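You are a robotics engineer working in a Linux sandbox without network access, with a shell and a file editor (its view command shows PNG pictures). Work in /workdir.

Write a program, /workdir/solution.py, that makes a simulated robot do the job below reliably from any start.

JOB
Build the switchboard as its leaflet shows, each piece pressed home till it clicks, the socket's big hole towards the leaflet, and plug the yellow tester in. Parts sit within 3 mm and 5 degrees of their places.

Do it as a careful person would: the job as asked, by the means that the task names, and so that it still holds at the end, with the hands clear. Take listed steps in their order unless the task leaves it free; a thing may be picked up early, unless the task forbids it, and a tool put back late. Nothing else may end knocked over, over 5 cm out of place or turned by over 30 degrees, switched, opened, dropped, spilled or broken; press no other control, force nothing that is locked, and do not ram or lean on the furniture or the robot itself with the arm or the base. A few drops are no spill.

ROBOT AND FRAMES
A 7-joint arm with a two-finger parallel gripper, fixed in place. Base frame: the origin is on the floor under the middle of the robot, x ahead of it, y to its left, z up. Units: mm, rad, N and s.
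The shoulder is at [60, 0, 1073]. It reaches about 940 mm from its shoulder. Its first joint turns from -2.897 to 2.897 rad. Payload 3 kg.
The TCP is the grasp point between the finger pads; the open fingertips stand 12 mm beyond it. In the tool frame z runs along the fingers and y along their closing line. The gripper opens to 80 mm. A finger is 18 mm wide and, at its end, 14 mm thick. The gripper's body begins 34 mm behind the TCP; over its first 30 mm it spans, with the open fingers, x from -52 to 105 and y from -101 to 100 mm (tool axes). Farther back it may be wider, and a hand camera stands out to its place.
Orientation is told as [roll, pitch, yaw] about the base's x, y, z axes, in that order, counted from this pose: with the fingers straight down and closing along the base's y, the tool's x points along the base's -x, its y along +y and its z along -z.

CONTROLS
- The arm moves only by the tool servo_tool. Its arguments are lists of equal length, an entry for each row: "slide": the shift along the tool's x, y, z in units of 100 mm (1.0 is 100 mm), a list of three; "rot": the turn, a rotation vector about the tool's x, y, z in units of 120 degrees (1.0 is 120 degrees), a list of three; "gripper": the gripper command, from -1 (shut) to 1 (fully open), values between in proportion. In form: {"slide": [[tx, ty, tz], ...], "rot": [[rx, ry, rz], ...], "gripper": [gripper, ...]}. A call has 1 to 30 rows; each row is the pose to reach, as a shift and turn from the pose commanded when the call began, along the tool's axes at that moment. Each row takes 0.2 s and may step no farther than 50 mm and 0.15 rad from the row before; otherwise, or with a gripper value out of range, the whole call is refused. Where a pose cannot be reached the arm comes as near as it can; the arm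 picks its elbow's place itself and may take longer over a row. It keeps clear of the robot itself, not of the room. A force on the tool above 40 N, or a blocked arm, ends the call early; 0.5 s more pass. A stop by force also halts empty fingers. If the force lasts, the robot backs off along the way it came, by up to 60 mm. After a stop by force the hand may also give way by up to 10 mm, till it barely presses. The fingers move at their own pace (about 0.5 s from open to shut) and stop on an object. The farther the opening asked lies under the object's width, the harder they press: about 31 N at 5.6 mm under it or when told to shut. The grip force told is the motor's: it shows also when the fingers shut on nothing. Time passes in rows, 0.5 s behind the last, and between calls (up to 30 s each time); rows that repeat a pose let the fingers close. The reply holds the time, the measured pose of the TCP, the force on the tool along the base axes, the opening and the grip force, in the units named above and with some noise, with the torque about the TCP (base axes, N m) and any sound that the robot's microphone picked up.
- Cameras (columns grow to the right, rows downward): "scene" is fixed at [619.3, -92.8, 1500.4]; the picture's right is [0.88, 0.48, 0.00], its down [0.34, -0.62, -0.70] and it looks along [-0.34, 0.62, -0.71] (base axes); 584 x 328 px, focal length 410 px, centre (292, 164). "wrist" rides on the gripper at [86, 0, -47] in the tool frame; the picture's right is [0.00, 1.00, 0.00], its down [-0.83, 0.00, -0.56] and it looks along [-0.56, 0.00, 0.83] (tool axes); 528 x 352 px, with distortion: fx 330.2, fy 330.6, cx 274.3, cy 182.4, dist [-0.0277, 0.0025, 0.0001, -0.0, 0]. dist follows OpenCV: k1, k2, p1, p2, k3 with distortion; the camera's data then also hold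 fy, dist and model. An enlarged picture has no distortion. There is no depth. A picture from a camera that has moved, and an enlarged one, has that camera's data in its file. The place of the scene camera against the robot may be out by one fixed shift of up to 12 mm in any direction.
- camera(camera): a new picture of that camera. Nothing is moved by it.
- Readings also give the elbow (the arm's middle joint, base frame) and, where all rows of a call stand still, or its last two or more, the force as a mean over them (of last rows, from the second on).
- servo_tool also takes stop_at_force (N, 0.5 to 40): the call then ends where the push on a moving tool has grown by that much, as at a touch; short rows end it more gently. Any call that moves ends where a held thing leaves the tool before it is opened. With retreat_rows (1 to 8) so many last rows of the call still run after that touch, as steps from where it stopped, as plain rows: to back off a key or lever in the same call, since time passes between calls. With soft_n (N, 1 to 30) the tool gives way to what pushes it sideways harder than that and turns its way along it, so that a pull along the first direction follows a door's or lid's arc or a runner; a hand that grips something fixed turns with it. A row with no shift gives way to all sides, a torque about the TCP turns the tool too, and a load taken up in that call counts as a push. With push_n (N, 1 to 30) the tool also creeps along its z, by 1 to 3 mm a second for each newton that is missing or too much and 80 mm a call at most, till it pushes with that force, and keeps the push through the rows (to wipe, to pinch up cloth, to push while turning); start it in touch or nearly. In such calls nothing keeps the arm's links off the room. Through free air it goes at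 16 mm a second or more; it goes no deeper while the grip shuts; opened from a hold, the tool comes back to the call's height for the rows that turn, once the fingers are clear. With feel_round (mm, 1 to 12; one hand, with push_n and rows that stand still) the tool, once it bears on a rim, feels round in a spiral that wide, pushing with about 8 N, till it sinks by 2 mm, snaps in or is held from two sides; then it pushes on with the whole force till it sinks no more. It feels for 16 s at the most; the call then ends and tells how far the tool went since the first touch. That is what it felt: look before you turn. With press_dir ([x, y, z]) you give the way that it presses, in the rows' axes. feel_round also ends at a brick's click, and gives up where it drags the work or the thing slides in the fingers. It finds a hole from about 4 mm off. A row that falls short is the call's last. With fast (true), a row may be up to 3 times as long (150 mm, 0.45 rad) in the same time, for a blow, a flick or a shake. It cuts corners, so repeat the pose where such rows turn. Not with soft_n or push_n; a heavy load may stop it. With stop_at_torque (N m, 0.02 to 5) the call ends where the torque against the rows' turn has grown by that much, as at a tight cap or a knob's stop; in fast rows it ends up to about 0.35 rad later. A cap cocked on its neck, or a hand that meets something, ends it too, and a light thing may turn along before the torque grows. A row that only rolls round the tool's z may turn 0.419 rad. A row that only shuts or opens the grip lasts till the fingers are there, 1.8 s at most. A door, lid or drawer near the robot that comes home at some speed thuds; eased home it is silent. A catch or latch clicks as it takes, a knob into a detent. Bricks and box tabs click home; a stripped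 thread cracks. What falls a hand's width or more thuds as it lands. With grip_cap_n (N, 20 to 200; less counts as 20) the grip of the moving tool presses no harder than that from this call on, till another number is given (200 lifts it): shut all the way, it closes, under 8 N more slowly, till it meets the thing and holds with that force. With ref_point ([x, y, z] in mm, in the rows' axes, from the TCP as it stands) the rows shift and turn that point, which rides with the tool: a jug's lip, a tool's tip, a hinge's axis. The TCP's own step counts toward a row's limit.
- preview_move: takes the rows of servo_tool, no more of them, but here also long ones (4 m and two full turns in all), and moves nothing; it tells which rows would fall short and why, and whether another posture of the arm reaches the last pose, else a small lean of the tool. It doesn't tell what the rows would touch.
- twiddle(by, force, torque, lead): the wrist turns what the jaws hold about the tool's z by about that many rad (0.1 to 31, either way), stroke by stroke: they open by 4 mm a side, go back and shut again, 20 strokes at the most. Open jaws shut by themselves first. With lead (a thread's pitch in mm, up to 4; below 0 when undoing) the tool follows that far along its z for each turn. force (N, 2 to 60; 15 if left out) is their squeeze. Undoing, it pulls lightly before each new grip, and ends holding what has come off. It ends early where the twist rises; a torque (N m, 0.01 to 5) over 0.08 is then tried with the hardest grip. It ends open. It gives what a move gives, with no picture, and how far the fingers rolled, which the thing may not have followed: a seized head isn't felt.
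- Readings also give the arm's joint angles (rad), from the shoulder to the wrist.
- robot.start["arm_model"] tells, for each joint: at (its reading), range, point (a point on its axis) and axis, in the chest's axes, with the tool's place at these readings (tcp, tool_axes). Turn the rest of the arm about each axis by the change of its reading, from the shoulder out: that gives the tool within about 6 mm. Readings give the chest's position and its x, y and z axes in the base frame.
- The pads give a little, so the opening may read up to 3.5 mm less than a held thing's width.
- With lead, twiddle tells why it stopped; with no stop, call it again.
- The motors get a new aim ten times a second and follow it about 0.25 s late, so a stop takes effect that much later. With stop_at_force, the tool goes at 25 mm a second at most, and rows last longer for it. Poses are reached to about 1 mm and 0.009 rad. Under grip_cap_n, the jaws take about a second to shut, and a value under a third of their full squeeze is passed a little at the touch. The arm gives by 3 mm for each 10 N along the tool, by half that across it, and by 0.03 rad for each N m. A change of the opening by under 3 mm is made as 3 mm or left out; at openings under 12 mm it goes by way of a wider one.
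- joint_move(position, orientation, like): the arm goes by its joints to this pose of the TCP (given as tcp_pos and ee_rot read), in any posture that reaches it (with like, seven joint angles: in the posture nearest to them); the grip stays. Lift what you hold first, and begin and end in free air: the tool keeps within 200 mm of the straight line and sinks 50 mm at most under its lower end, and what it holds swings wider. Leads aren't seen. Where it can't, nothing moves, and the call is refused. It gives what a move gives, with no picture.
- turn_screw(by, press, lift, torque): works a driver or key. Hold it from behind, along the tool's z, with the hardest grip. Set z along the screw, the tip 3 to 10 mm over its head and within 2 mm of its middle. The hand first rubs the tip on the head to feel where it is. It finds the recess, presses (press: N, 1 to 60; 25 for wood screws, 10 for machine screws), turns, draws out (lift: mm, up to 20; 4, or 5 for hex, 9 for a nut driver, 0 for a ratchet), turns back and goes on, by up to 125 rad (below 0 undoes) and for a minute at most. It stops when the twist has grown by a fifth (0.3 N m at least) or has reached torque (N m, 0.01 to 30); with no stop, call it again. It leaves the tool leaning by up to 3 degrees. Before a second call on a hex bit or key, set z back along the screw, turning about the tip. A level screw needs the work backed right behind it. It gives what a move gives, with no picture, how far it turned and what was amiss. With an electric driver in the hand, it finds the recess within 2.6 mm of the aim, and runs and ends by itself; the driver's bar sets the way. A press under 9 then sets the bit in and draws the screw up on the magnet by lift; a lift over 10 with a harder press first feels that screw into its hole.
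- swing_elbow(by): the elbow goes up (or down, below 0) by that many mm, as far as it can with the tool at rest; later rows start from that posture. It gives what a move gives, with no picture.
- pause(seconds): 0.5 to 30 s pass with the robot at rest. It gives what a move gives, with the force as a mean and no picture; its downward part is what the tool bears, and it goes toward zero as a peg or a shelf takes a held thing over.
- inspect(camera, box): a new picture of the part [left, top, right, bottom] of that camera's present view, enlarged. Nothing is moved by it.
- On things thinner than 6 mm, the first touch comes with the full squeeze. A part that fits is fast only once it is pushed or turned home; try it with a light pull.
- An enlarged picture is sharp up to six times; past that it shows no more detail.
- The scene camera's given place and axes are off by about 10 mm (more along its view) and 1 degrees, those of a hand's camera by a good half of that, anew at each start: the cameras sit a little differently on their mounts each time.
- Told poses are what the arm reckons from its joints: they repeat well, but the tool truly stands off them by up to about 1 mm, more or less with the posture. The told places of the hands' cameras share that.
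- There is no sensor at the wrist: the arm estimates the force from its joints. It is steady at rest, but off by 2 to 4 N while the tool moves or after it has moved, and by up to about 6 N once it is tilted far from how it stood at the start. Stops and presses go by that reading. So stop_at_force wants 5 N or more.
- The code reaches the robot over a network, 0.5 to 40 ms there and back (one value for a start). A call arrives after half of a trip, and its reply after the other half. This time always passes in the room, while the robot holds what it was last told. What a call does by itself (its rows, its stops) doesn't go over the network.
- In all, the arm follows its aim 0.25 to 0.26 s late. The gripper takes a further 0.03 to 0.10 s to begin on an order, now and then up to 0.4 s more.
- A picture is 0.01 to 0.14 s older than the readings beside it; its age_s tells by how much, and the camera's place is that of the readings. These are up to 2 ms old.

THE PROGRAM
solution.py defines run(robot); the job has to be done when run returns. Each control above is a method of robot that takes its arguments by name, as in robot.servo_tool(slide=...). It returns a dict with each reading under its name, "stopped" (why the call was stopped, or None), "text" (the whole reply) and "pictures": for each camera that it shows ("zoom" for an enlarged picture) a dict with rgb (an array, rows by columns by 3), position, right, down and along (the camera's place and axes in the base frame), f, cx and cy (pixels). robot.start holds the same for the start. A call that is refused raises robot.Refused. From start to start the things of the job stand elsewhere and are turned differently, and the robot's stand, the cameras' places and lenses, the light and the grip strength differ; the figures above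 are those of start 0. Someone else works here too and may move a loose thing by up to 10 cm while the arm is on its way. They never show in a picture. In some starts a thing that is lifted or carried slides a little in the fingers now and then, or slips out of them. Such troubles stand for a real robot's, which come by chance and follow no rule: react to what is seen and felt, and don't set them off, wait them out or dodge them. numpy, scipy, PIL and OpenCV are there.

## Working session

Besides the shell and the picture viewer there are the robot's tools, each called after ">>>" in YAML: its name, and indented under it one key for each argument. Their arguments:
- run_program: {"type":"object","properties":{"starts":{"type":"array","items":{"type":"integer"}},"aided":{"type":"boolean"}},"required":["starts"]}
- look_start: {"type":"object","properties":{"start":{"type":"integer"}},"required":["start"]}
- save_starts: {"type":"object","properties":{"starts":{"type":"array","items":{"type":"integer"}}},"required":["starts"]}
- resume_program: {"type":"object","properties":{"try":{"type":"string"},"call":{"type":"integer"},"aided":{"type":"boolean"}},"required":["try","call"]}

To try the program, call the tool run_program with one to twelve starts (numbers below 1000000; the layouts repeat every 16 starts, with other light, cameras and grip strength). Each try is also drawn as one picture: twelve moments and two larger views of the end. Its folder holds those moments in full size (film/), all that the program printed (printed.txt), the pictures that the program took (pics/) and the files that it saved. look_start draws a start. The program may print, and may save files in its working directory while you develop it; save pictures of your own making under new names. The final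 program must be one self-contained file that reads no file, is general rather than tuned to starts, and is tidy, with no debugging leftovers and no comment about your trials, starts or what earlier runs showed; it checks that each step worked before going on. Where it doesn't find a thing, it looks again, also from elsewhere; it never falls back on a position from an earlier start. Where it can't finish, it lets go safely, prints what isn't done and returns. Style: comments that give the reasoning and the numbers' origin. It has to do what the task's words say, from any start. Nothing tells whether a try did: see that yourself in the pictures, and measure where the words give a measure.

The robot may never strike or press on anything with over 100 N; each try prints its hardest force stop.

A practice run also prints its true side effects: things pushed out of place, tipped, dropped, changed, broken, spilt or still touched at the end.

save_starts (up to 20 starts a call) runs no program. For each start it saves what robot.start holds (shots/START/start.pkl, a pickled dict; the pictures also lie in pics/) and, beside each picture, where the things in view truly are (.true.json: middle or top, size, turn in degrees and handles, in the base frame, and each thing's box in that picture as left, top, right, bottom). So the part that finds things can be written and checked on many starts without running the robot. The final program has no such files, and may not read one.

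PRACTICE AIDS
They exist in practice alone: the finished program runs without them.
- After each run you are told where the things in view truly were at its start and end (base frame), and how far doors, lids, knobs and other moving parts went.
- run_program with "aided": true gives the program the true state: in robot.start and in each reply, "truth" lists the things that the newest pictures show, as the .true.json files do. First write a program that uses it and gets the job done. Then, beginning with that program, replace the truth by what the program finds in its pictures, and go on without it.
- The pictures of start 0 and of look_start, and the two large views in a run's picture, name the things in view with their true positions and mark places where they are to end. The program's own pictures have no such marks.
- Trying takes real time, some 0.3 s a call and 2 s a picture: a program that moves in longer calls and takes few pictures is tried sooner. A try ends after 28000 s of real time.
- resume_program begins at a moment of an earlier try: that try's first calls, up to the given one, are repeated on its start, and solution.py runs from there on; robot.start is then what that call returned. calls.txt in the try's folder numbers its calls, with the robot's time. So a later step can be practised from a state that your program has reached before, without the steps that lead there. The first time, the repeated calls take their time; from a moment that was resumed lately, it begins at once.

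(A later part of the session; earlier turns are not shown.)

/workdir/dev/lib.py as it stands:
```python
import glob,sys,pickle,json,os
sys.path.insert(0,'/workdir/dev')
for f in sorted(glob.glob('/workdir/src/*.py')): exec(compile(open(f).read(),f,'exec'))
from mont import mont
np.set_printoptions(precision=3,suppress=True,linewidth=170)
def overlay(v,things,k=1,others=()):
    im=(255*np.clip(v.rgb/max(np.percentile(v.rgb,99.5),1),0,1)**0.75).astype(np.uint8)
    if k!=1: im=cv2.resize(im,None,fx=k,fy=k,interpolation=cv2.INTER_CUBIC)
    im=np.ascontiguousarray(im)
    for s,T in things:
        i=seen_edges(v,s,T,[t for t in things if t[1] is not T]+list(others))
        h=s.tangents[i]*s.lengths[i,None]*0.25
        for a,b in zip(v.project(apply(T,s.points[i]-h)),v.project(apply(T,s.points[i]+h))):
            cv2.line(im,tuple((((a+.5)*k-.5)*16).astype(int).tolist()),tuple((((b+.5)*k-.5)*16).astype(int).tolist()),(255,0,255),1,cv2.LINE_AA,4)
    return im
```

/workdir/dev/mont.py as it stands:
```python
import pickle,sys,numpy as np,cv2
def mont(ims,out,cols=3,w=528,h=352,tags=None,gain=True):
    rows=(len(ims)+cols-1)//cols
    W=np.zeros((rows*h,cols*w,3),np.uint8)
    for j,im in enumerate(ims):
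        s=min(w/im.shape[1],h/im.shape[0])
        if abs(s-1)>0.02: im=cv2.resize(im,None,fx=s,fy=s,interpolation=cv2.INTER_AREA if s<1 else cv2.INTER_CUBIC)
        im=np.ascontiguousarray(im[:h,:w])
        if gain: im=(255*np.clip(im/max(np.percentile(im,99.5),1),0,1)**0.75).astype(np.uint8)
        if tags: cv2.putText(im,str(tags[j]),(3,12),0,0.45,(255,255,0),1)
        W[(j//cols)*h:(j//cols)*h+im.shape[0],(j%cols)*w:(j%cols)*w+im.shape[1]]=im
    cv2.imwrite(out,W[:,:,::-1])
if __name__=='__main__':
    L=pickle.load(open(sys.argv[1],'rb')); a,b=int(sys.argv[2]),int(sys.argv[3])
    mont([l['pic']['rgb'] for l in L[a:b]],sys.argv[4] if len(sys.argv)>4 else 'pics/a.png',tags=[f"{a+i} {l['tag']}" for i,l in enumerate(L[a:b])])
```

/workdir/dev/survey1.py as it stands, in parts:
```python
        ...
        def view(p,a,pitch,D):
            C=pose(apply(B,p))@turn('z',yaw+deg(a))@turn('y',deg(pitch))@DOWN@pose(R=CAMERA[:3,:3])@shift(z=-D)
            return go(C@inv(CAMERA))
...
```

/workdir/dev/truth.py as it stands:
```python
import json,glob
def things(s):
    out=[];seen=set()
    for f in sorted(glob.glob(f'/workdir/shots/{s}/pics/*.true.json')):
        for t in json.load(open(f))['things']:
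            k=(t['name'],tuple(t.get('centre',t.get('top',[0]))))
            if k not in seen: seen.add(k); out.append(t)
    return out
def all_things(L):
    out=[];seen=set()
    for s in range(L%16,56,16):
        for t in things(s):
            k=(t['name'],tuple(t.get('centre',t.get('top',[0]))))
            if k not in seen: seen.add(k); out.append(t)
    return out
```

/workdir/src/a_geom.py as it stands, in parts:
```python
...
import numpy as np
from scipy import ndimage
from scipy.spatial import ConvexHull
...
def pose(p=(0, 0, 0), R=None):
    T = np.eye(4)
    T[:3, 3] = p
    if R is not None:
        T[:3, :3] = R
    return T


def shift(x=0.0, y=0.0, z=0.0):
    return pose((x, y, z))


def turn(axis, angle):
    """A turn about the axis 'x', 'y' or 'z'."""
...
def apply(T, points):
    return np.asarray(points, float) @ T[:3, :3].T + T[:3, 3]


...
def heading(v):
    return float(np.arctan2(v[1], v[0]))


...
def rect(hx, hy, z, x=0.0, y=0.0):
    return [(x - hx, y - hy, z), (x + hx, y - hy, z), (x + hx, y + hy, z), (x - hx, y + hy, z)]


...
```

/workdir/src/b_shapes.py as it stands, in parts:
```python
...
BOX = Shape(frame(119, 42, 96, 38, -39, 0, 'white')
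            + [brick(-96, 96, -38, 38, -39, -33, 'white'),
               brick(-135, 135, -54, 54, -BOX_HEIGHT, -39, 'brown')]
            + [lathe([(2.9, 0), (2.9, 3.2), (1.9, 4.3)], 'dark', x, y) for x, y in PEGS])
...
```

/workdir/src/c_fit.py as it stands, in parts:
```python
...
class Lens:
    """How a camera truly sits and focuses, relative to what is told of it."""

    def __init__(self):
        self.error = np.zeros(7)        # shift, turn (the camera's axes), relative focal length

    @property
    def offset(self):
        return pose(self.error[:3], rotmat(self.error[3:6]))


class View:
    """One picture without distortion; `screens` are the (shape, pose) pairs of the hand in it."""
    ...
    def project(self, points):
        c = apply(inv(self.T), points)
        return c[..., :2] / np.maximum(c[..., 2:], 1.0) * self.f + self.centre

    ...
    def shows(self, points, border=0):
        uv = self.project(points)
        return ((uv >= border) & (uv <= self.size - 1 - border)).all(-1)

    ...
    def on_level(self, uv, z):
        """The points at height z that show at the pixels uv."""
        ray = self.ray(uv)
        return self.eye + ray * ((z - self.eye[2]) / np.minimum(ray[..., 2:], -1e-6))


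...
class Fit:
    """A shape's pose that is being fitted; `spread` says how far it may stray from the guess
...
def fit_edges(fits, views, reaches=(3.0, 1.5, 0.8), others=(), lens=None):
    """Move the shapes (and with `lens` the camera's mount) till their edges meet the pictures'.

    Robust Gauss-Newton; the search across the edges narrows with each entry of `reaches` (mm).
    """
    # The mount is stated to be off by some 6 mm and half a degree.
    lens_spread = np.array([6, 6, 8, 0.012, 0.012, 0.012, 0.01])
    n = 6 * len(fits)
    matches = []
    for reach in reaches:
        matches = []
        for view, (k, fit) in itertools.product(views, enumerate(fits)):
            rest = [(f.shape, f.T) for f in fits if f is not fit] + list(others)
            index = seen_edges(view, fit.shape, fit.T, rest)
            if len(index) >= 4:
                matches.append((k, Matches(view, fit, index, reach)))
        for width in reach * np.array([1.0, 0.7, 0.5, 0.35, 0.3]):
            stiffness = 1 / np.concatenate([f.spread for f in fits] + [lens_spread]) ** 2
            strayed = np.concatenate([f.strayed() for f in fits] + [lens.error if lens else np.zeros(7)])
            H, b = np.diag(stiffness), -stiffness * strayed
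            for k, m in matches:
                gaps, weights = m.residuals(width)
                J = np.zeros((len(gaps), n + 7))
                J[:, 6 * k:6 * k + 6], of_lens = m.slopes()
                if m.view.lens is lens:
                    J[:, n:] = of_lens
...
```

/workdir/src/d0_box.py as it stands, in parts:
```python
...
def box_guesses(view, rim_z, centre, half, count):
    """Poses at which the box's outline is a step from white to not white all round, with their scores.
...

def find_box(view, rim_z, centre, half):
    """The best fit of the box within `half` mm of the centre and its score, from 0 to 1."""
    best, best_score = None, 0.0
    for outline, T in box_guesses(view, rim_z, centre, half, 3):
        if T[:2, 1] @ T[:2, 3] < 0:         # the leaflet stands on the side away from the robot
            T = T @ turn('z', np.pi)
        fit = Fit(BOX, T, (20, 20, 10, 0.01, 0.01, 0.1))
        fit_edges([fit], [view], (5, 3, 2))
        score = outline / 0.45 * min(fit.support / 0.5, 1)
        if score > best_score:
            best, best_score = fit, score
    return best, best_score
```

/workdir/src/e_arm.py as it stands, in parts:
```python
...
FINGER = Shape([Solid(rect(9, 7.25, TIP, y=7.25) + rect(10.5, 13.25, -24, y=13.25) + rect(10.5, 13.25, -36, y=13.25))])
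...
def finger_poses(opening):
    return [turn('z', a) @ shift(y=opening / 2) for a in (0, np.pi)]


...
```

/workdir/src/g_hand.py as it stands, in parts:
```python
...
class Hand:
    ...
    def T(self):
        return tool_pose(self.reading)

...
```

View /tmp/a.png

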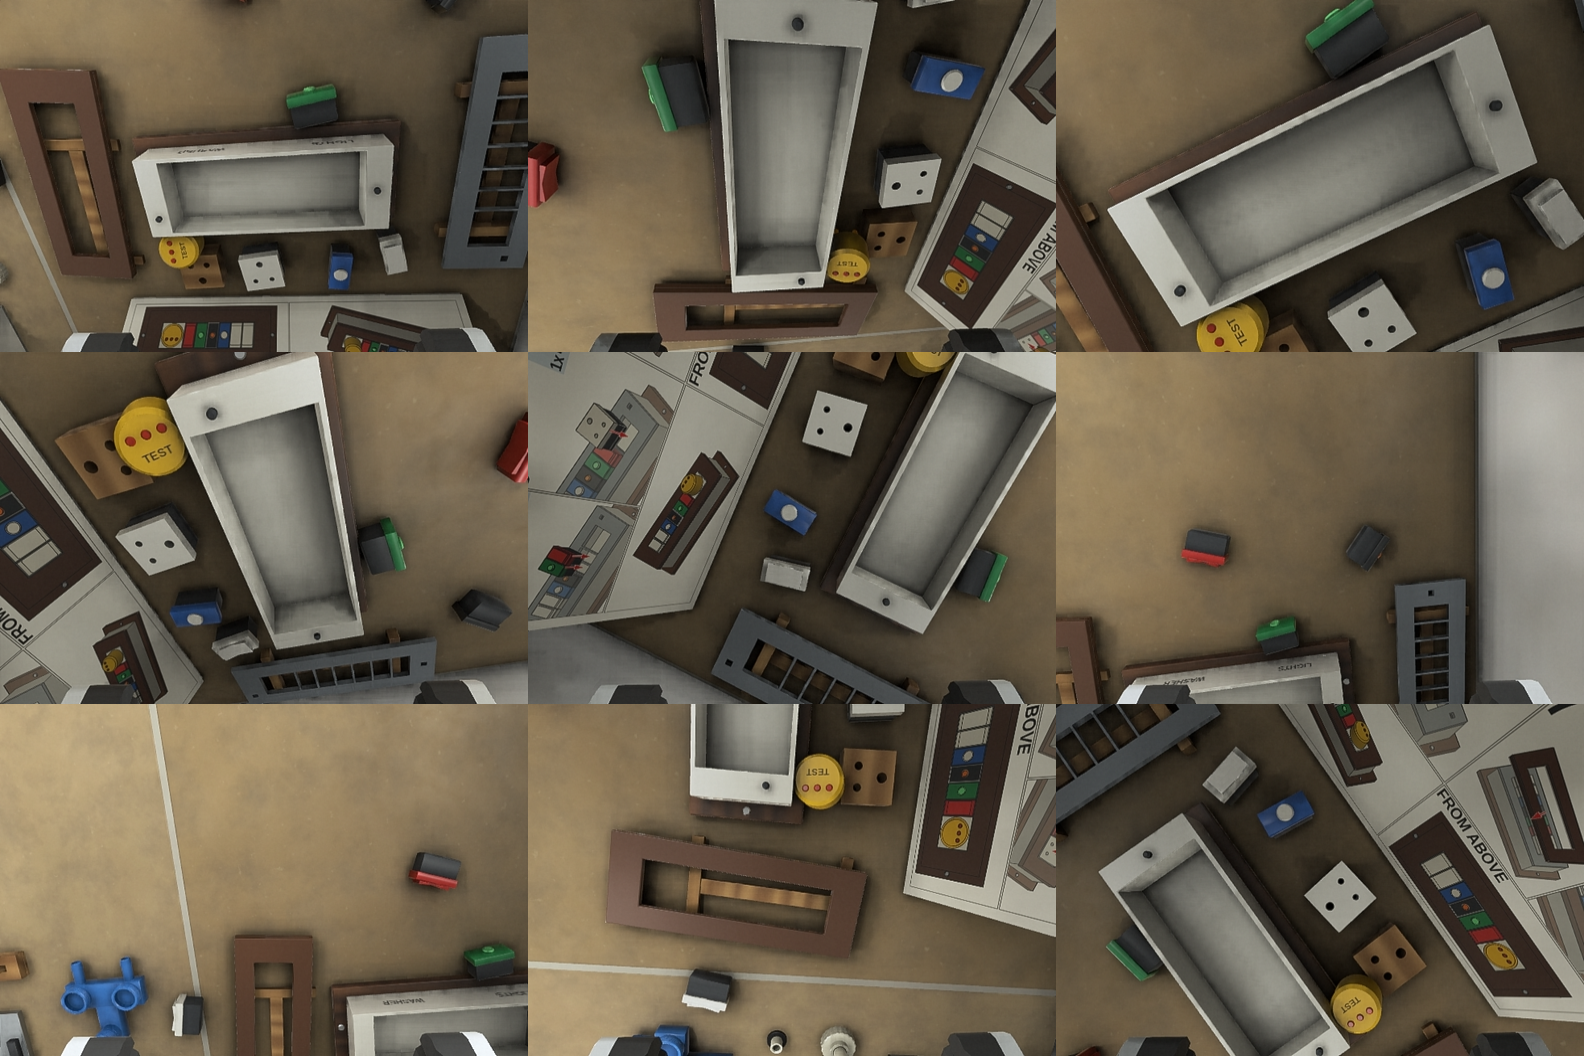

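>>> run_program:
  starts: [24,25,26,27,28,29,30,31]
  aided: true

```text
start 24: the program ran to its end; ended at 30 s after 28 calls; force stops 0; side effects: none; picture: runs/012_start24/film.png
truly, at the start (base frame, mm): module grid middle [752.0, 526.0, 737.0], turned -5.0 degrees; light switch middle [640.0, 337.0, 731.0], turned 25.0 degrees; light switch middle [750.0, 82.0, 731.0], turned 106.0 degrees; bell button middle [814.0, 401.0, 737.0], turned -63.0 degrees; circuit breaker middle [632.0, 429.0, 731.0], turned -89.0 degrees; pilot lamp module middle [515.0, 301.0, 731.0], turned -176.0 degrees; power switch middle [636.0, 257.0, 731.0], turned 126.0 degrees; three-pin module middle [532.0, 235.0, 735.0], turned 80.0 degrees; cover plate middle [500.0, 71.0, 730.0], turned -149.0 degrees; socket tester middle [796.0, 156.0, 741.0], turned 4.0 degrees
truly, at the end (base frame, mm): module grid middle [752.0, 526.0, 737.0], turned -5.0 degrees; light switch middle [640.0, 337.0, 731.0], turned 25.0 degrees; light switch middle [750.0, 82.0, 731.0], turned 106.0 degrees; bell button middle [814.0, 401.0, 737.0], turned -63.0 degrees; circuit breaker middle [632.0, 429.0, 731.0], turned -89.0 degrees; pilot lamp module middle [515.0, 301.0, 731.0], turned -176.0 degrees; power switch middle [636.0, 257.0, 731.0], turned 126.0 degrees; three-pin module middle [532.0, 235.0, 735.0], turned 80.0 degrees; cover plate middle [500.0, 71.0, 730.0], turned -149.0 degrees; socket tester middle [796.0, 156.0, 741.0], turned 4.0 degrees; pin block middle [835.0, 205.0, 731.0], turned -90.0 degrees; switchboard leaflet middle [991.0, 290.0, 853.0], turned -90.0 degrees; plate rest middle [615.0, 95.0, 723.0], turned -81.0 degrees; plate rest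 middle [752.0, 526.0, 727.0], turned -95.0 degrees; plunger guide middle [835.0, -85.0, 746.0], turned -90.0 degrees; diaphragm middle [765.0, -85.0, 728.0], turned -90.0 degrees

start 25: the program ran to its end; ended at 29 s after 28 calls; force stops 0; side effects: none; picture: runs/012_start25/film.png
truly, at the start (base frame, mm): module grid middle [683.0, 318.0, 737.0], turned -2.0 degrees; light switch middle [785.0, 223.0, 737.0], turned 4.0 degrees; light switch middle [639.0, 213.0, 731.0], turned 75.0 degrees; bell button middle [844.0, 183.0, 731.0], turned 26.0 degrees; circuit breaker middle [465.0, 29.0, 731.0], turned 140.0 degrees; pilot lamp module middle [604.0, 94.0, 731.0], turned -100.0 degrees; power switch middle [546.0, 212.0, 731.0], turned 92.0 degrees; three-pin module middle [812.0, 93.0, 735.0], turned -34.0 degrees; cover plate middle [611.0, -104.0, 730.0], turned -14.0 degrees; socket tester middle [808.0, -151.0, 748.0], turned -83.0 degrees
truly, at the end (base frame, mm): module grid middle [683.0, 318.0, 737.0], turned -2.0 degrees; light switch middle [785.0, 223.0, 737.0], turned 4.0 degrees; light switch middle [639.0, 213.0, 731.0], turned 75.0 degrees; bell button middle [844.0, 183.0, 731.0], turned 26.0 degrees; circuit breaker middle [465.0, 29.0, 731.0], turned 140.0 degrees; pilot lamp module middle [604.0, 94.0, 731.0], turned -100.0 degrees; power switch middle [546.0, 212.0, 731.0], turned 92.0 degrees; three-pin module middle [812.0, 93.0, 735.0], turned -34.0 degrees; cover plate middle [611.0, -104.0, 730.0], turned -14.0 degrees; socket tester middle [808.0, -151.0, 748.0], turned -83.0 degrees; pin block middle [835.0, 5.0, 731.0], turned -90.0 degrees; switchboard leaflet middle [989.0, 72.0,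 853.0], turned -89.0 degrees; plate rest middle [720.0, -125.0, 723.0], turned -90.0 degrees; plate rest middle [683.0, 318.0, 727.0], turned -92.0 degrees; plunger guide middle [835.0, -285.0, 746.0], turned -90.0 degrees; diaphragm middle [765.0, -285.0, 728.0], turned -90.0 degrees

start 26: the program ran to its end; ended at 30 s after 28 calls; force stops 0; side effects: none; picture: runs/012_start26/film.png
truly, at the start (base frame, mm): module grid middle [734.0, 371.0, 737.0], turned 1.0 degrees; light switch middle [542.0, 172.0, 731.0], turned -26.0 degrees; light switch middle [555.0, 274.0, 731.0], turned -62.0 degrees; bell button middle [895.0, 177.0, 731.0], turned -89.0 degrees; circuit breaker middle [524.0, 65.0, 731.0], turned 52.0 degrees; pilot lamp module middle [681.0, 105.0, 731.0], turned 13.0 degrees; power switch middle [613.0, 180.0, 731.0], turned 156.0 degrees; three-pin module middle [898.0, 74.0, 735.0], turned -84.0 degrees; cover plate middle [658.0, -68.0, 729.0], turned -89.0 degrees; socket tester middle [895.0, 3.0, 747.0], turned -99.0 degrees; valve body middle [711.0, -270.0, 740.0], turned -90.0 degrees; plunger middle [655.0, -390.0, 739.0], turned -90.0 degrees; plate rest middle [770.0, -75.0, 723.0], turned -90.0 degrees; plunger middle [655.0, -430.0, 739.0], turned -90.0 degrees
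truly, at the end (base frame, mm): module grid middle [734.0, 371.0, 737.0], turned 1.0 degrees; light switch middle [542.0, 172.0, 731.0], turned -26.0 degrees; light switch middle [555.0, 274.0, 731.0], turned -62.0 degrees; bell button middle [895.0, 177.0, 731.0], turned -89.0 degrees; circuit breaker middle [524.0, 65.0, 731.0], turned 52.0 degrees; pilot lamp module middle [681.0, 105.0, 731.0], turned 13.0 degrees; power switch middle [613.0, 180.0, 731.0], turned 156.0 degrees; three-pin module middle [898.0, 74.0, 735.0], turned -84.0 degrees; cover plate middle [658.0, -68.0, 729.0], turned -89.0 degrees; socket tester middle [895.0, 3.0, 747.0], turned -99.0 degrees; pin block middle [895.0, 3.0, 731.0], turned -99.0 degrees; switchboard leaflet middle [1049.0, 113.0, 853.0], turned -91.0 degrees; plate rest middle [770.0, -75.0, 723.0], turned -90.0 degrees; plate rest middle [734.0, 371.0, 727.0], turned -89.0 degrees; plunger guide middle [885.0, -235.0, 746.0], turned -90.0 degrees; diaphragm middle [815.0, -235.0, 728.0], turned -90.0 degrees

start 27: the program ran to its end; ended at 35 s after 29 calls; force stops 0; side effects: none; picture: runs/012_start27/film.png
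truly, at the start (base frame, mm): module grid middle [330.0, 711.0, 737.0], turned 46.0 degrees; light switch middle [406.0, 482.0, 731.0], turned -134.0 degrees; light switch middle [480.0, 738.0, 731.0], turned -153.0 degrees; bell button middle [477.0, 405.0, 731.0], turned 87.0 degrees; circuit breaker middle [305.0, 415.0, 731.0], turned 24.0 degrees; pilot lamp module middle [315.0, 517.0, 731.0], turned -12.0 degrees; power switch middle [413.0, 342.0, 731.0], turned -103.0 degrees; three-pin module middle [537.0, 639.0, 735.0], turned 164.0 degrees; cover plate middle [652.0, 293.0, 730.0], turned 47.0 degrees; socket tester middle [442.0, 673.0, 741.0], turned -28.0 degrees
truly, at the end (base frame, mm): module grid middle [330.0, 711.0, 737.0], turned 46.0 degrees; light switch middle [406.0, 482.0, 731.0], turned -134.0 degrees; light switch middle [480.0, 738.0, 731.0], turned -153.0 degrees; bell button middle [477.0, 405.0, 731.0], turned 87.0 degrees; circuit breaker middle [305.0, 415.0, 731.0], turned 24.0 degrees; pilot lamp module middle [315.0, 517.0, 731.0], turned -12.0 degrees; power switch middle [413.0, 342.0, 731.0], turned -103.0 degrees; three-pin module middle [537.0, 639.0, 735.0], turned 164.0 degrees; cover plate middle [652.0, 293.0, 730.0], turned 47.0 degrees; socket tester middle [442.0, 673.0, 741.0], turned -28.0 degrees; pin block middle [622.0, 559.0, 731.0], turned -45.0 degrees; switchboard leaflet middle [659.0, 755.0, 853.0], turned -45.0 degrees; plate rest middle [633.0, 385.0, 723.0], turned -45.0 degrees; plate rest middle [330.0, 711.0, 727.0], turned -44.0 degrees; plunger guide middle [827.0, 354.0, 746.0], turned -45.0 degrees; diaphragm middle [778.0, 304.0, 728.0], turned -45.0 degrees

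start 28: the program ran to its end; ended at 27 s after 26 calls; force stops 0; side effects: none; picture: runs/012_start28/film.png
truly, at the start (base frame, mm): module grid middle [558.0, 453.0, 737.0], turned 9.0 degrees; light switch middle [548.0, 149.0, 731.0], turned -100.0 degrees; light switch middle [475.0, 326.0, 731.0], turned -37.0 degrees; bell button middle [548.0, 334.0, 731.0], turned -127.0 degrees; circuit breaker middle [514.0, 250.0, 731.0], turned 109.0 degrees; pilot lamp module middle [469.0, 88.0, 731.0], turned 58.0 degrees; power switch middle [796.0, 387.0, 731.0], turned -34.0 degrees; three-pin module middle [756.0, 229.0, 735.0], turned -70.0 degrees; cover plate middle [651.0, -11.0, 729.0], turned -8.0 degrees; socket tester middle [792.0, 144.0, 747.0], turned -81.0 degrees; plate rest middle [558.0, 453.0, 727.0], turned -81.0 degrees
truly, at the end (base frame, mm): module grid middle [558.0, 453.0, 737.0], turned 9.0 degrees; light switch middle [548.0, 149.0, 731.0], turned -100.0 degrees; light switch middle [475.0, 326.0, 731.0], turned -37.0 degrees; bell button middle [548.0, 334.0, 731.0], turned -127.0 degrees; circuit breaker middle [514.0, 250.0, 731.0], turned 109.0 degrees; pilot lamp module middle [469.0, 88.0, 731.0], turned 58.0 degrees; power switch middle [796.0, 387.0, 731.0], turned -34.0 degrees; three-pin module middle [756.0, 229.0, 735.0], turned -70.0 degrees; cover plate middle [651.0, -11.0, 729.0], turned -8.0 degrees; socket tester middle [792.0, 144.0, 747.0], turned -81.0 degrees; pin block middle [792.0, 144.0, 731.0], turned -81.0 degrees; switchboard leaflet middle [941.0, 279.0, 853.0], turned -91.0 degrees; plate rest middle [685.0, 20.0, 723.0], turned -93.0 degrees; plate rest middle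 [558.0, 453.0, 727.0], turned -81.0 degrees; plunger guide middle [785.0, -135.0, 746.0], turned -90.0 degrees; diaphragm middle [715.0, -135.0, 728.0], turned -90.0 degrees

start 29: the program ran to its end; ended at 30 s after 28 calls; force stops 0; side effects: none; picture: runs/012_start29/film.png
truly, at the start (base frame, mm): module grid middle [659.0, 532.0, 737.0], turned 0.0 degrees; light switch middle [497.0, 184.0, 731.0], turned 76.0 degrees; light switch middle [771.0, 422.0, 737.0], turned -83.0 degrees; bell button middle [778.0, 330.0, 731.0], turned -87.0 degrees; circuit breaker middle [563.0, 319.0, 731.0], turned -10.0 degrees; pilot lamp module middle [580.0, 403.0, 731.0], turned 177.0 degrees; power switch middle [401.0, 275.0, 731.0], turned -171.0 degrees; three-pin module middle [758.0, 270.0, 735.0], turned 176.0 degrees; cover plate middle [626.0, 68.0, 732.0], turned 5.0 degrees; socket tester middle [748.0, 193.0, 747.0], turned -90.0 degrees
truly, at the end (base frame, mm): module grid middle [659.0, 532.0, 737.0], turned 0.0 degrees; light switch middle [497.0, 184.0, 731.0], turned 76.0 degrees; light switch middle [771.0, 422.0, 737.0], turned -83.0 degrees; bell button middle [778.0, 330.0, 731.0], turned -87.0 degrees; circuit breaker middle [563.0, 319.0, 731.0], turned -10.0 degrees; pilot lamp module middle [580.0, 403.0, 731.0], turned 177.0 degrees; power switch middle [401.0, 275.0, 731.0], turned -171.0 degrees; three-pin module middle [758.0, 270.0, 735.0], turned 176.0 degrees; cover plate middle [626.0, 68.0, 732.0], turned 5.0 degrees; socket tester middle [748.0, 193.0, 747.0], turned -90.0 degrees; pin block middle [748.0, 193.0, 731.0], turned -90.0 degrees; switchboard leaflet middle [945.0, 277.0,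 853.0], turned -91.0 degrees; plate rest middle [626.0, 68.0, 723.0], turned -85.0 degrees; plate rest middle [659.0, 532.0, 727.0], turned -90.0 degrees; plunger guide middle [785.0, -85.0, 746.0], turned -90.0 degrees; diaphragm middle [715.0, -85.0, 728.0], turned -90.0 degrees

start 30: the program ran to its end; ended at 31 s after 28 calls; force stops 0; side effects: none; picture: runs/012_start30/film.png
truly, at the start (base frame, mm): module grid middle [593.0, 418.0, 737.0], turned 4.0 degrees; light switch middle [587.0, 129.0, 731.0], turned 116.0 degrees; light switch middle [759.0, 378.0, 737.0], turned -90.0 degrees; bell button middle [752.0, 241.0, 731.0], turned -67.0 degrees; circuit breaker middle [443.0, 175.0, 731.0], turned 161.0 degrees; pilot lamp module middle [567.0, 241.0, 731.0], turned 31.0 degrees; power switch middle [816.0, 240.0, 731.0], turned -7.0 degrees; three-pin module middle [781.0, 172.0, 735.0], turned 176.0 degrees; cover plate middle [662.0, -56.0, 729.0], turned 2.0 degrees; socket tester middle [503.0, 92.0, 741.0], turned -19.0 degrees; plate rest middle [670.0, -25.0, 723.0], turned -90.0 degrees; valve body middle [611.0, -220.0, 740.0], turned -90.0 degrees; diaphragm middle [715.0, -185.0, 728.0], turned -90.0 degrees; pin block middle [785.0, 105.0, 731.0], turned -90.0 degrees; plunger guide middle [785.0, -185.0, 746.0], turned -90.0 degrees; diaphragm middle [715.0, -245.0, 728.0], turned -90.0 degrees
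truly, at the end (base frame, mm): module grid middle [593.0, 418.0, 737.0], turned 4.0 degrees; light switch middle [587.0, 129.0, 731.0], turned 116.0 degrees; light switch middle [759.0, 378.0, 737.0], turned -90.0 degrees; bell button middle [752.0, 241.0, 731.0], turned -67.0 degrees; circuit breaker middle [443.0, 175.0, 731.0], turned 161.0 degrees; pilot lamp module middle [567.0, 241.0, 731.0], turned 31.0 degrees; power switch middle [816.0, 240.0, 731.0], turned -7.0 degrees; three-pin module middle [781.0, 172.0, 735.0], turned 176.0 degrees; cover plate middle [662.0, -56.0, 729.0], turned 2.0 degrees; socket tester middle [503.0, 92.0, 741.0], turned -19.0 degrees; pin block middle [785.0, 105.0, 731.0], turned -90.0 degrees; switchboard leaflet middle [941.0, 190.0, 853.0], turned -90.0 degrees; plate rest middle [670.0, -25.0, 723.0], turned -90.0 degrees; plate rest middle [593.0, 418.0, 727.0], turned -86.0 degrees; plunger guide middle [785.0, -185.0, 746.0], turned -90.0 degrees; diaphragm middle [715.0, -185.0, 728.0], turned -90.0 degrees

start 31: the program ran to its end; ended at 32 s after 27 calls; force stops 0; side effects: none; picture: runs/012_start31/film.png
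truly, at the start (base frame, mm): module grid middle [237.0, 722.0, 737.0], turned 54.0 degrees; light switch middle [291.0, 509.0, 731.0], turned -140.0 degrees; light switch middle [424.0, 764.0, 731.0], turned 114.0 degrees; bell button middle [243.0, 576.0, 731.0], turned 122.0 degrees; circuit breaker middle [127.0, 582.0, 731.0], turned 29.0 degrees; pilot lamp module middle [328.0, 574.0, 731.0], turned -29.0 degrees; power switch middle [398.0, 471.0, 731.0], turned -39.0 degrees; three-pin module middle [499.0, 674.0, 735.0], turned -28.0 degrees; cover plate middle [587.0, 425.0, 729.0], turned -137.0 degrees; socket tester middle [366.0, 375.0, 741.0], turned 11.0 degrees
truly, at the end (base frame, mm): module grid middle [237.0, 722.0, 737.0], turned 54.0 degrees; light switch middle [291.0, 509.0, 731.0], turned -140.0 degrees; light switch middle [424.0, 764.0, 731.0], turned 114.0 degrees; bell button middle [243.0, 576.0, 731.0], turned 122.0 degrees; circuit breaker middle [127.0, 582.0, 731.0], turned 29.0 degrees; pilot lamp module middle [328.0, 574.0, 731.0], turned -29.0 degrees; power switch middle [398.0, 471.0, 731.0], turned -39.0 degrees; three-pin module middle [499.0, 674.0, 735.0], turned -28.0 degrees; cover plate middle [587.0, 425.0, 729.0], turned -137.0 degrees; socket tester middle [366.0, 375.0, 741.0], turned 11.0 degrees; pin block middle [551.0, 629.0, 731.0], turned -45.0 degrees; switchboard leaflet middle [601.0, 800.0, 853.0], turned -45.0 degrees; plate rest middle [562.0, 456.0, 723.0], turned -45.0 degrees; plate rest middle [237.0, 722.0, 727.0], turned -36.0 degrees; plunger guide middle [757.0, 424.0, 746.0], turned -45.0 degrees; diaphragm middle [707.0, 375.0, 728.0], turned -45.0 degrees
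```

```bash
cd /workdir; sed -i 's/^from scipy import ndimage$/from scipy import ndimage\nfrom scipy.optimize import least_squares/' src/a_geom.py
cat >> src/d0_box.py <<'E'


def calibrate(views, guess, lens):
    """The box's pose and the hand camera's mount, from views of the box from several sides."""
    corners = np.array(rect(119, 42, 0) + rect(119, 42, -39))
    found = [(view, *find_box(view, guess[2, 3], guess[:3, 3], 180)) for view in views]
    sightings = [(view, view.project(apply(fit.T, corners))) for view, fit, score in found if score > 0.3]

    def box(x):
        return pose(x[:3]) @ turn('z', x[3])

    def misfit(x):
        lens.error = x[4:].copy()
        return np.concatenate([(view.project(apply(box(x), corners)) - uv).ravel() / 3 for view, uv in sightings]
                              + [lens.error / Lens.SPREAD])

    start = np.r_[guess[:3, 3], heading(guess[:3, 0]), lens.error]
    x = least_squares(misfit, start, loss='soft_l1', x_scale=np.r_[6, 6, 6, 0.01, Lens.SPREAD]).x
    lens.error = x[4:]
    fit = Fit(BOX, box(x), (20, 20, 20, 0.002, 0.002, 0.1))
    fit_edges([fit], views, (4, 2.5, 1.5, 0.8), lens=lens)
    return fit
E
python - <<'E'
p='/workdir/src/c_fit.py'
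s=open(p).read()
s=s.replace('''    # The mount is stated to be off by some 6 mm and half a degree.
    lens_spread = np.array([6, 6, 8, 0.012, 0.012, 0.012, 0.01])
''','').replace('[lens_spread]','[Lens.SPREAD]').replace('''relative to what is told of it."""
''','''relative to what is told of it."""
    SPREAD = np.array([6, 6, 8, 0.012, 0.012, 0.012, 0.01])     # as stated: some 6 mm, half a degree
''')
open(p,'w').write(s)
E
cat > dev/data.py <<'E'
from lib import *
import truth
RUNS=sorted(glob.glob('/workdir/runs/011_*')+glob.glob('/workdir/runs/012_*'),key=lambda r:int(r.split('start')[1]))
def load(r):
    n=int(r.split('start')[1]); L=pickle.load(open(r+'/log.pkl','rb')); lens=Lens()
    views=[View(e['pic'],lens,[(FINGER,e['T']@T) for T in finger_poses(e['opening'])]) for e in L]
    c=r+'/cal.pkl'
    if os.path.exists(c): B,lens.error=pickle.load(open(c,'rb'))
    else:
        f,sc=find_box(views[0],770,views[0].on_level(views[0].centre,770),250)
        f=calibrate(views[:4],f.T,lens); B=f.T; print(n,'sup',round(f.support,2),B[:3,3].round(1),round(np.degrees(heading(B[:3,0])),2),lens.error)
        pickle.dump((B,lens.error),open(c,'wb'))
    return n,views,B,lens
if __name__=='__main__':
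    for r in RUNS:
        if os.path.exists(r+'/cal.pkl'): os.remove(r+'/cal.pkl')
        load(r)
E
time python dev/data.py
```

```text
0 sup 0.7 [406.9 611.  770.1] -44.96 [-1.292 -7.936  6.1    0.004  0.01   0.007 -0.   ]
1 sup 0.63 [670.6  96.1 770. ] -90.26 [-1.214  0.565 -7.588  0.008 -0.     0.01  -0.006]
2 sup 0.33 [719.5 147.8 783.5] -90.28 [ 0.878  5.959 -5.457  0.008  0.006 -0.    -0.003]
3 sup 0.67 [ 646.  -370.7  769.6] -135.3 [ 4.032 -0.827 -8.777  0.003 -0.009  0.     0.001]
4 sup 0.36 [670.4 205.6 776.8] -89.84 [-0.392  6.257 -9.072  0.01   0.007 -0.003  0.009]
5 sup 0.62 [477.3 612.2 773.3] -44.42 [ -1.968   6.311 -14.26   -0.005   0.003  -0.017  -0.   ]
6 sup 0.54 [719.9 144.3 771.9] -90.26 [ 1.252  3.395  4.481  0.002 -0.012  0.002 -0.002]
7 sup 0.58 [670.  295.8 770.8] -91.04 [ 7.986  0.161 -0.972 -0.    -0.01   0.021 -0.003]
24 sup 0.55 [720.2 294.8 772.1] -90.63 [-4.179 -2.671 -5.716 -0.003 -0.009  0.005 -0.001]
25 sup 0.63 [720.1  95.4 769.9] -90.16 [-5.927 -3.47   3.23  -0.009 -0.002  0.004 -0.002]
26 sup 0.61 [769.5 145.2 767.6] -91.44 [ 3.061  0.281 -1.284  0.01  -0.016  0.02  -0.007]
27 sup 0.62 [478.  540.8 769.7] -45.26 [ 2.873  5.781  1.434 -0.002 -0.     0.006  0.002]
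28 sup 0.67 [670.5 244.4 770.1] -90.11 [-0.463  4.16   3.108  0.001 -0.004  0.001  0.001]
29 sup 0.64 [669.5 294.9 770.2] -89.9 [ 7.009  4.576 -2.775 -0.003 -0.003  0.007 -0.004]
30 sup 0.7 [669.6 194.8 770.7] -89.83 [ 2.654  3.987 -3.967 -0.01  -0.001  0.002 -0.009]
31 sup 0.25 [399.  614.1 782.2] -44.64 [-1.629  1.251  4.72   0.011  0.019 -0.003 -0.009]
real	0m13.506s
user	0m13.525s
sys	0m0.190s
```

```bash
cd /workdir; cat > /tmp/t.py <<'E'
import sys; sys.path.insert(0,'/workdir/dev')
from data import *
ims=[];tags=[]
for r in (RUNS[2],RUNS[4],RUNS[15]):
    n,views,B,lens=load(r); lens.error[:]=0
    f,sc=find_box(views[0],770,views[0].on_level(views[0].centre,770),250); g=f.T
    for v in views[:4]:
        f,sc=find_box(v,g[2,3],g[:3,3],180); print(n,sc,f.support,f.T[:3,3])
        ims.append(overlay(v,[(BOX,f.T)])); tags.append(f'{n} {sc:.2f}')
mont(ims,'/tmp/a.png',cols=4,w=440,h=294,tags=tags,gain=False)
E
python /tmp/t.py
```

```text
2 0.89978814 0.6799497900333531 [715.382 143.863 774.77 ]
2 0.7481726 0.6915716487162283 [719.393 149.922 774.792]
2 0.872591 0.65254329779972 [716.954 143.666 776.195]
2 0.695992474147435 0.46658373782199797 [720.611 161.669 773.528]
4 0.6928428929415885 0.46020551359964496 [672.684 196.029 758.617]
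4 0.6767844486814081 0.4586231851960822 [672.142 204.238 769.219]
4 0.6146562298173793 0.4100376737281535 [666.333 203.777 769.443]
4 0.5600178062265341 0.43142756156862494 [671.157 208.035 769.005]
31 0.8967986 0.5789072247120232 [401.45  607.132 783.62 ]
31 0.75589615 0.7096780545662478 [397.637 613.937 781.844]
31 0.8580881 0.7041858970748258 [404.287 607.407 784.347]
31 0.7463542752185732 0.4901347098351479 [396.81  620.3   782.848]
```

View /tmp/a.png

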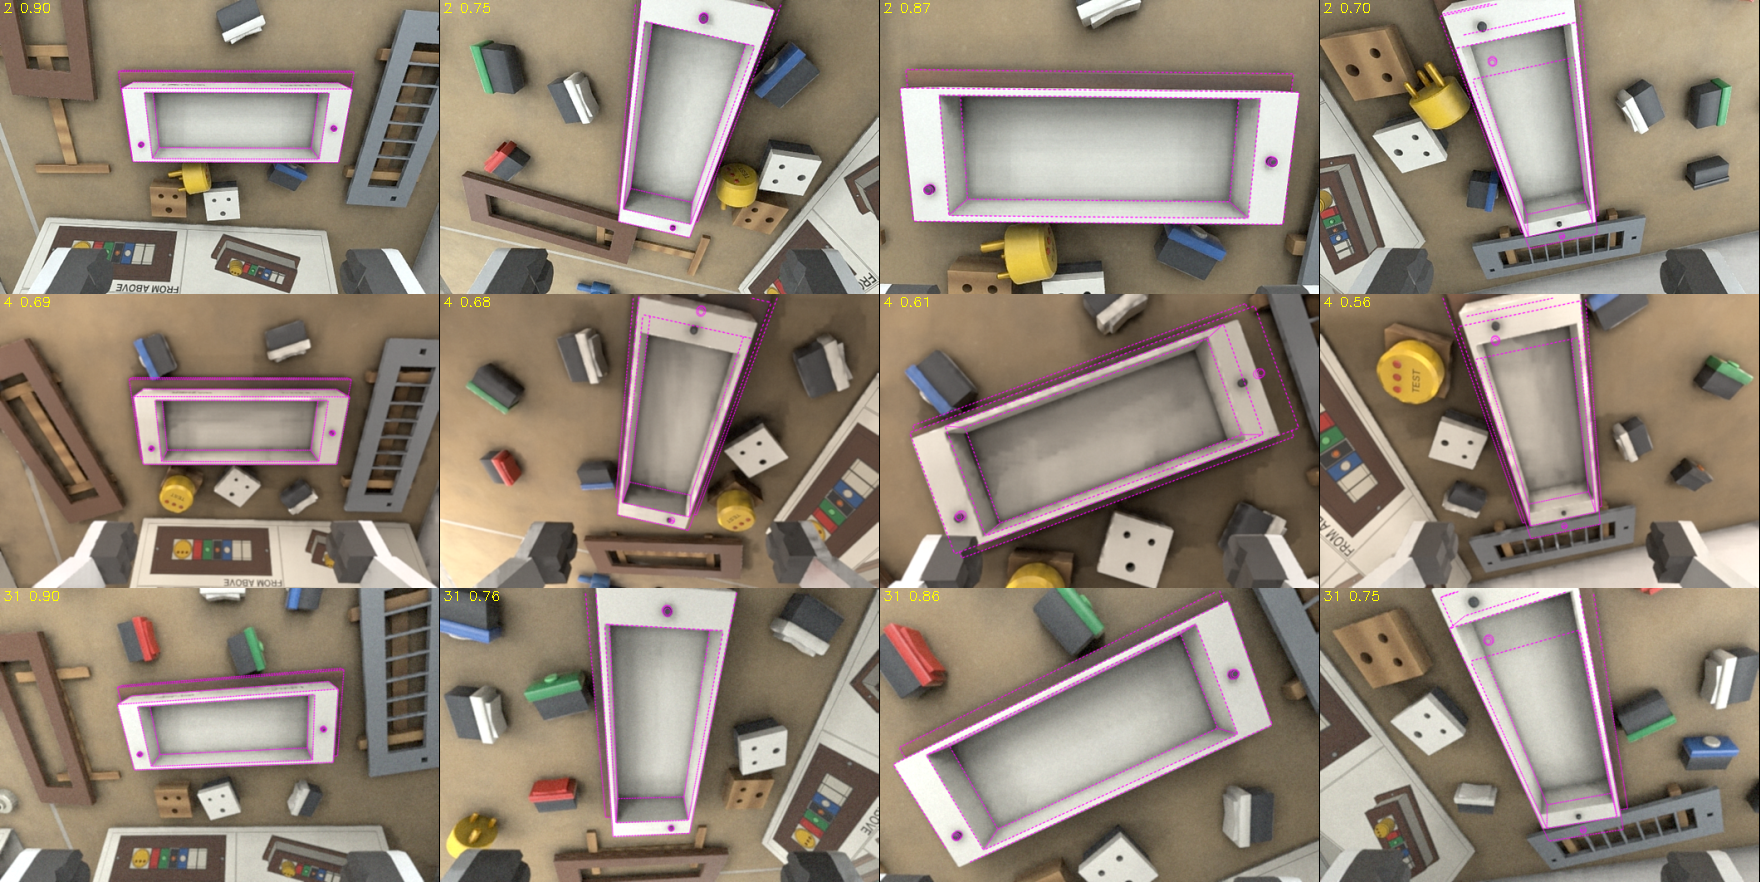

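```bash
cd /workdir; python - <<'E'
p='/workdir/src/d0_box.py'
s=open(p).read()
s=s[:s.index('def find_box')]+'''def refit_box(view, guess, reach):
    """The box in one view, within about `reach` mm of the guess. Its many parallel edges make
    false fits a few mm apart, so the fit is begun from several places."""
    fits = [Fit(BOX, guess @ shift(x, y), (20, 20, 15, 0.01, 0.01, 0.05))
            for x in np.arange(-reach, reach + 1, 8) for y in np.arange(-reach, reach + 1, 8) if abs(y) <= 8]
    for fit in fits:
        fit_edges([fit], [view], (6, 3, 2))
    return max(fits, key=lambda fit: fit.support)


def find_box(view, rim_z, centre, half):
    """The best fit of the box within `half` mm of the centre and its score, from 0 to 1."""
    best, best_score = None, 0.0
    for outline, T in box_guesses(view, rim_z, centre, half, 2):
        if T[:2, 1] @ T[:2, 3] < 0:         # the leaflet stands on the side away from the robot
            T = T @ turn('z', np.pi)
        fit = refit_box(view, T, 8)
        score = outline / 0.45 * min(fit.support / 0.5, 1)
        if score > best_score:
            best, best_score = fit, score
    return best, best_score


def calibrate(views, guess, lens):
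    """The box's pose and the hand camera's mount, from views of the box from several sides.

    The views are taken in one by one, so that each new one is already predicted well.
    """
    corners = np.array(rect(119, 42, 0) + rect(119, 42, -39))
    x, sightings = np.r_[guess[:3, 3], heading(guess[:3, 0]), lens.error], []

    def box(x):
        return pose(x[:3]) @ turn('z', x[3])

    def misfit(x):
        lens.error = x[4:].copy()
        return np.concatenate([(view.project(apply(box(x), corners[shown])) - uv).ravel() / 1.5
                               for view, shown, uv in sightings] + [lens.error / Lens.SPREAD])

    for view in views:
        shown = view.shows(apply(box(x), corners))
        if shown.sum() >= 4:
            fit = refit_box(view, box(x), 16 if len(sightings) < 3 else 8)
            if fit.support > 0.35:
                sightings.append((view, shown, view.project(apply(fit.T, corners[shown]))))
                x = least_squares(misfit, x, loss='soft_l1', x_scale=np.r_[6, 6, 6, 0.01, Lens.SPREAD]).x
                lens.error = x[4:].copy()
    fit = Fit(BOX, box(x), (20, 20, 20, 0.002, 0.002, 0.1))
    fit_edges([fit], views, (4, 2.5, 1.5, 0.8, 0.8), lens=lens)
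    return fit
'''
open(p,'w').write(s)
E
sed -i 's/calibrate(views\[:4\]/calibrate(views/' dev/data.py; time python dev/data.py
```

```text
0 sup 0.62 [406.9 611.1 770.1] -45.03 [-1.112 -7.949  5.707  0.003  0.009  0.008  0.001]
1 sup 0.56 [670.5  95.9 770. ] -89.92 [-1.19   0.533 -7.266  0.008 -0.     0.004 -0.008]
2 sup 0.6 [720.4 144.3 770.2] -89.93 [ 0.405  0.246  6.92  -0.008  0.001 -0.005 -0.001]
3 sup 0.62 [ 646.2 -370.7  769.6] -135.03 [ 3.076 -0.604 -9.77   0.003 -0.005 -0.004  0.005]
4 sup 0.3 [674.7 209.  772.1] -91.79 [-1.774  9.57  -8.238  0.018 -0.005  0.032  0.03 ]
5 sup 0.55 [477.6 611.9 770.7] -45.07 [ -2.027   5.306 -11.193  -0.004   0.003  -0.003  -0.003]
6 sup 0.51 [719.7 144.4 771. ] -89.96 [ 0.471  3.121  4.593  0.003 -0.008 -0.003 -0.   ]
7 sup 0.51 [669.7 295.6 770.1] -89.91 [ 5.148 -0.226  0.023  0.001  0.002  0.003 -0.007]
24 sup 0.52 [720.1 294.9 770.1] -89.96 [-4.896 -3.734 -4.122 -0.003 -0.007 -0.006 -0.001]
25 sup 0.56 [720.1  95.6 769.8] -89.95 [-6.539 -3.838  3.818 -0.01   0.001  0.001 -0.003]
26 sup 0.54 [770.  145.1 771.5] -89.91 [ 1.117  2.321 -3.992  0.01  -0.009 -0.004 -0.008]
27 sup 0.58 [478.1 540.9 770.1] -45.04 [ 2.713  6.06   0.644 -0.002  0.001  0.003  0.004]
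28 sup 0.61 [670.3 244.5 769.9] -90.02 [-0.985  3.834  3.414  0.001 -0.001 -0.    -0.   ]
29 sup 0.62 [669.5 294.7 770.2] -90.05 [ 7.561  4.561 -3.011 -0.003 -0.006  0.009 -0.003]
30 sup 0.63 [669.5 194.7 770.5] -89.97 [ 2.837  3.662 -4.288 -0.011 -0.002  0.004 -0.007]
31 sup 0.58 [406.7 611.1 770.3] -45.0 [ 6.049 -0.034 13.893 -0.002 -0.017 -0.001  0.006]
real	0m48.640s
user	0m49.010s
sys	0m0.272s
```

```bash
cd /workdir; cat > /tmp/t.py <<'E'
import sys; sys.path.insert(0,'/workdir/dev')
from data import *
ims=[];tags=[]
n,views,B,lens=load(RUNS[4]); lens.error[:]=0
g=pose((670,195,770))@turn('z',-np.pi/2)
for v in views:
    f=refit_box(v,g,16); print(f.support,f.T[:3,3],f.shown)
    ims.append(overlay(v,[(BOX,f.T)])); tags.append(f'{n} {f.support:.2f}')
mont(ims,'/tmp/a.png',cols=3,tags=tags,gain=False)
E
python /tmp/t.py
```

```text
0.5269964250381698 [672.963 195.715 757.717] 2666.059541647618
0.6322223248198257 [670.088 189.831 758.523] 2337.1581837940016
0.5002628328497355 [663.93  196.937 757.181] 2491.2995416476183
0.6260154978577587 [669.089 200.564 758.657] 2260.1213434706115
0.4768634869120061 [670.374 190.951 770.763] 1507.7218618715801
0.37468580965666765 [666.599 196.749 761.05 ] 1130.179785878257
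0.3350592806077925 [667.93  192.966 759.683] 1041.6711392405064
0.4313175838292575 [678.65  195.176 767.775] 983.8436242627753
0.4528111363970565 [679.342 192.516 772.392] 2442.0296682298967
```

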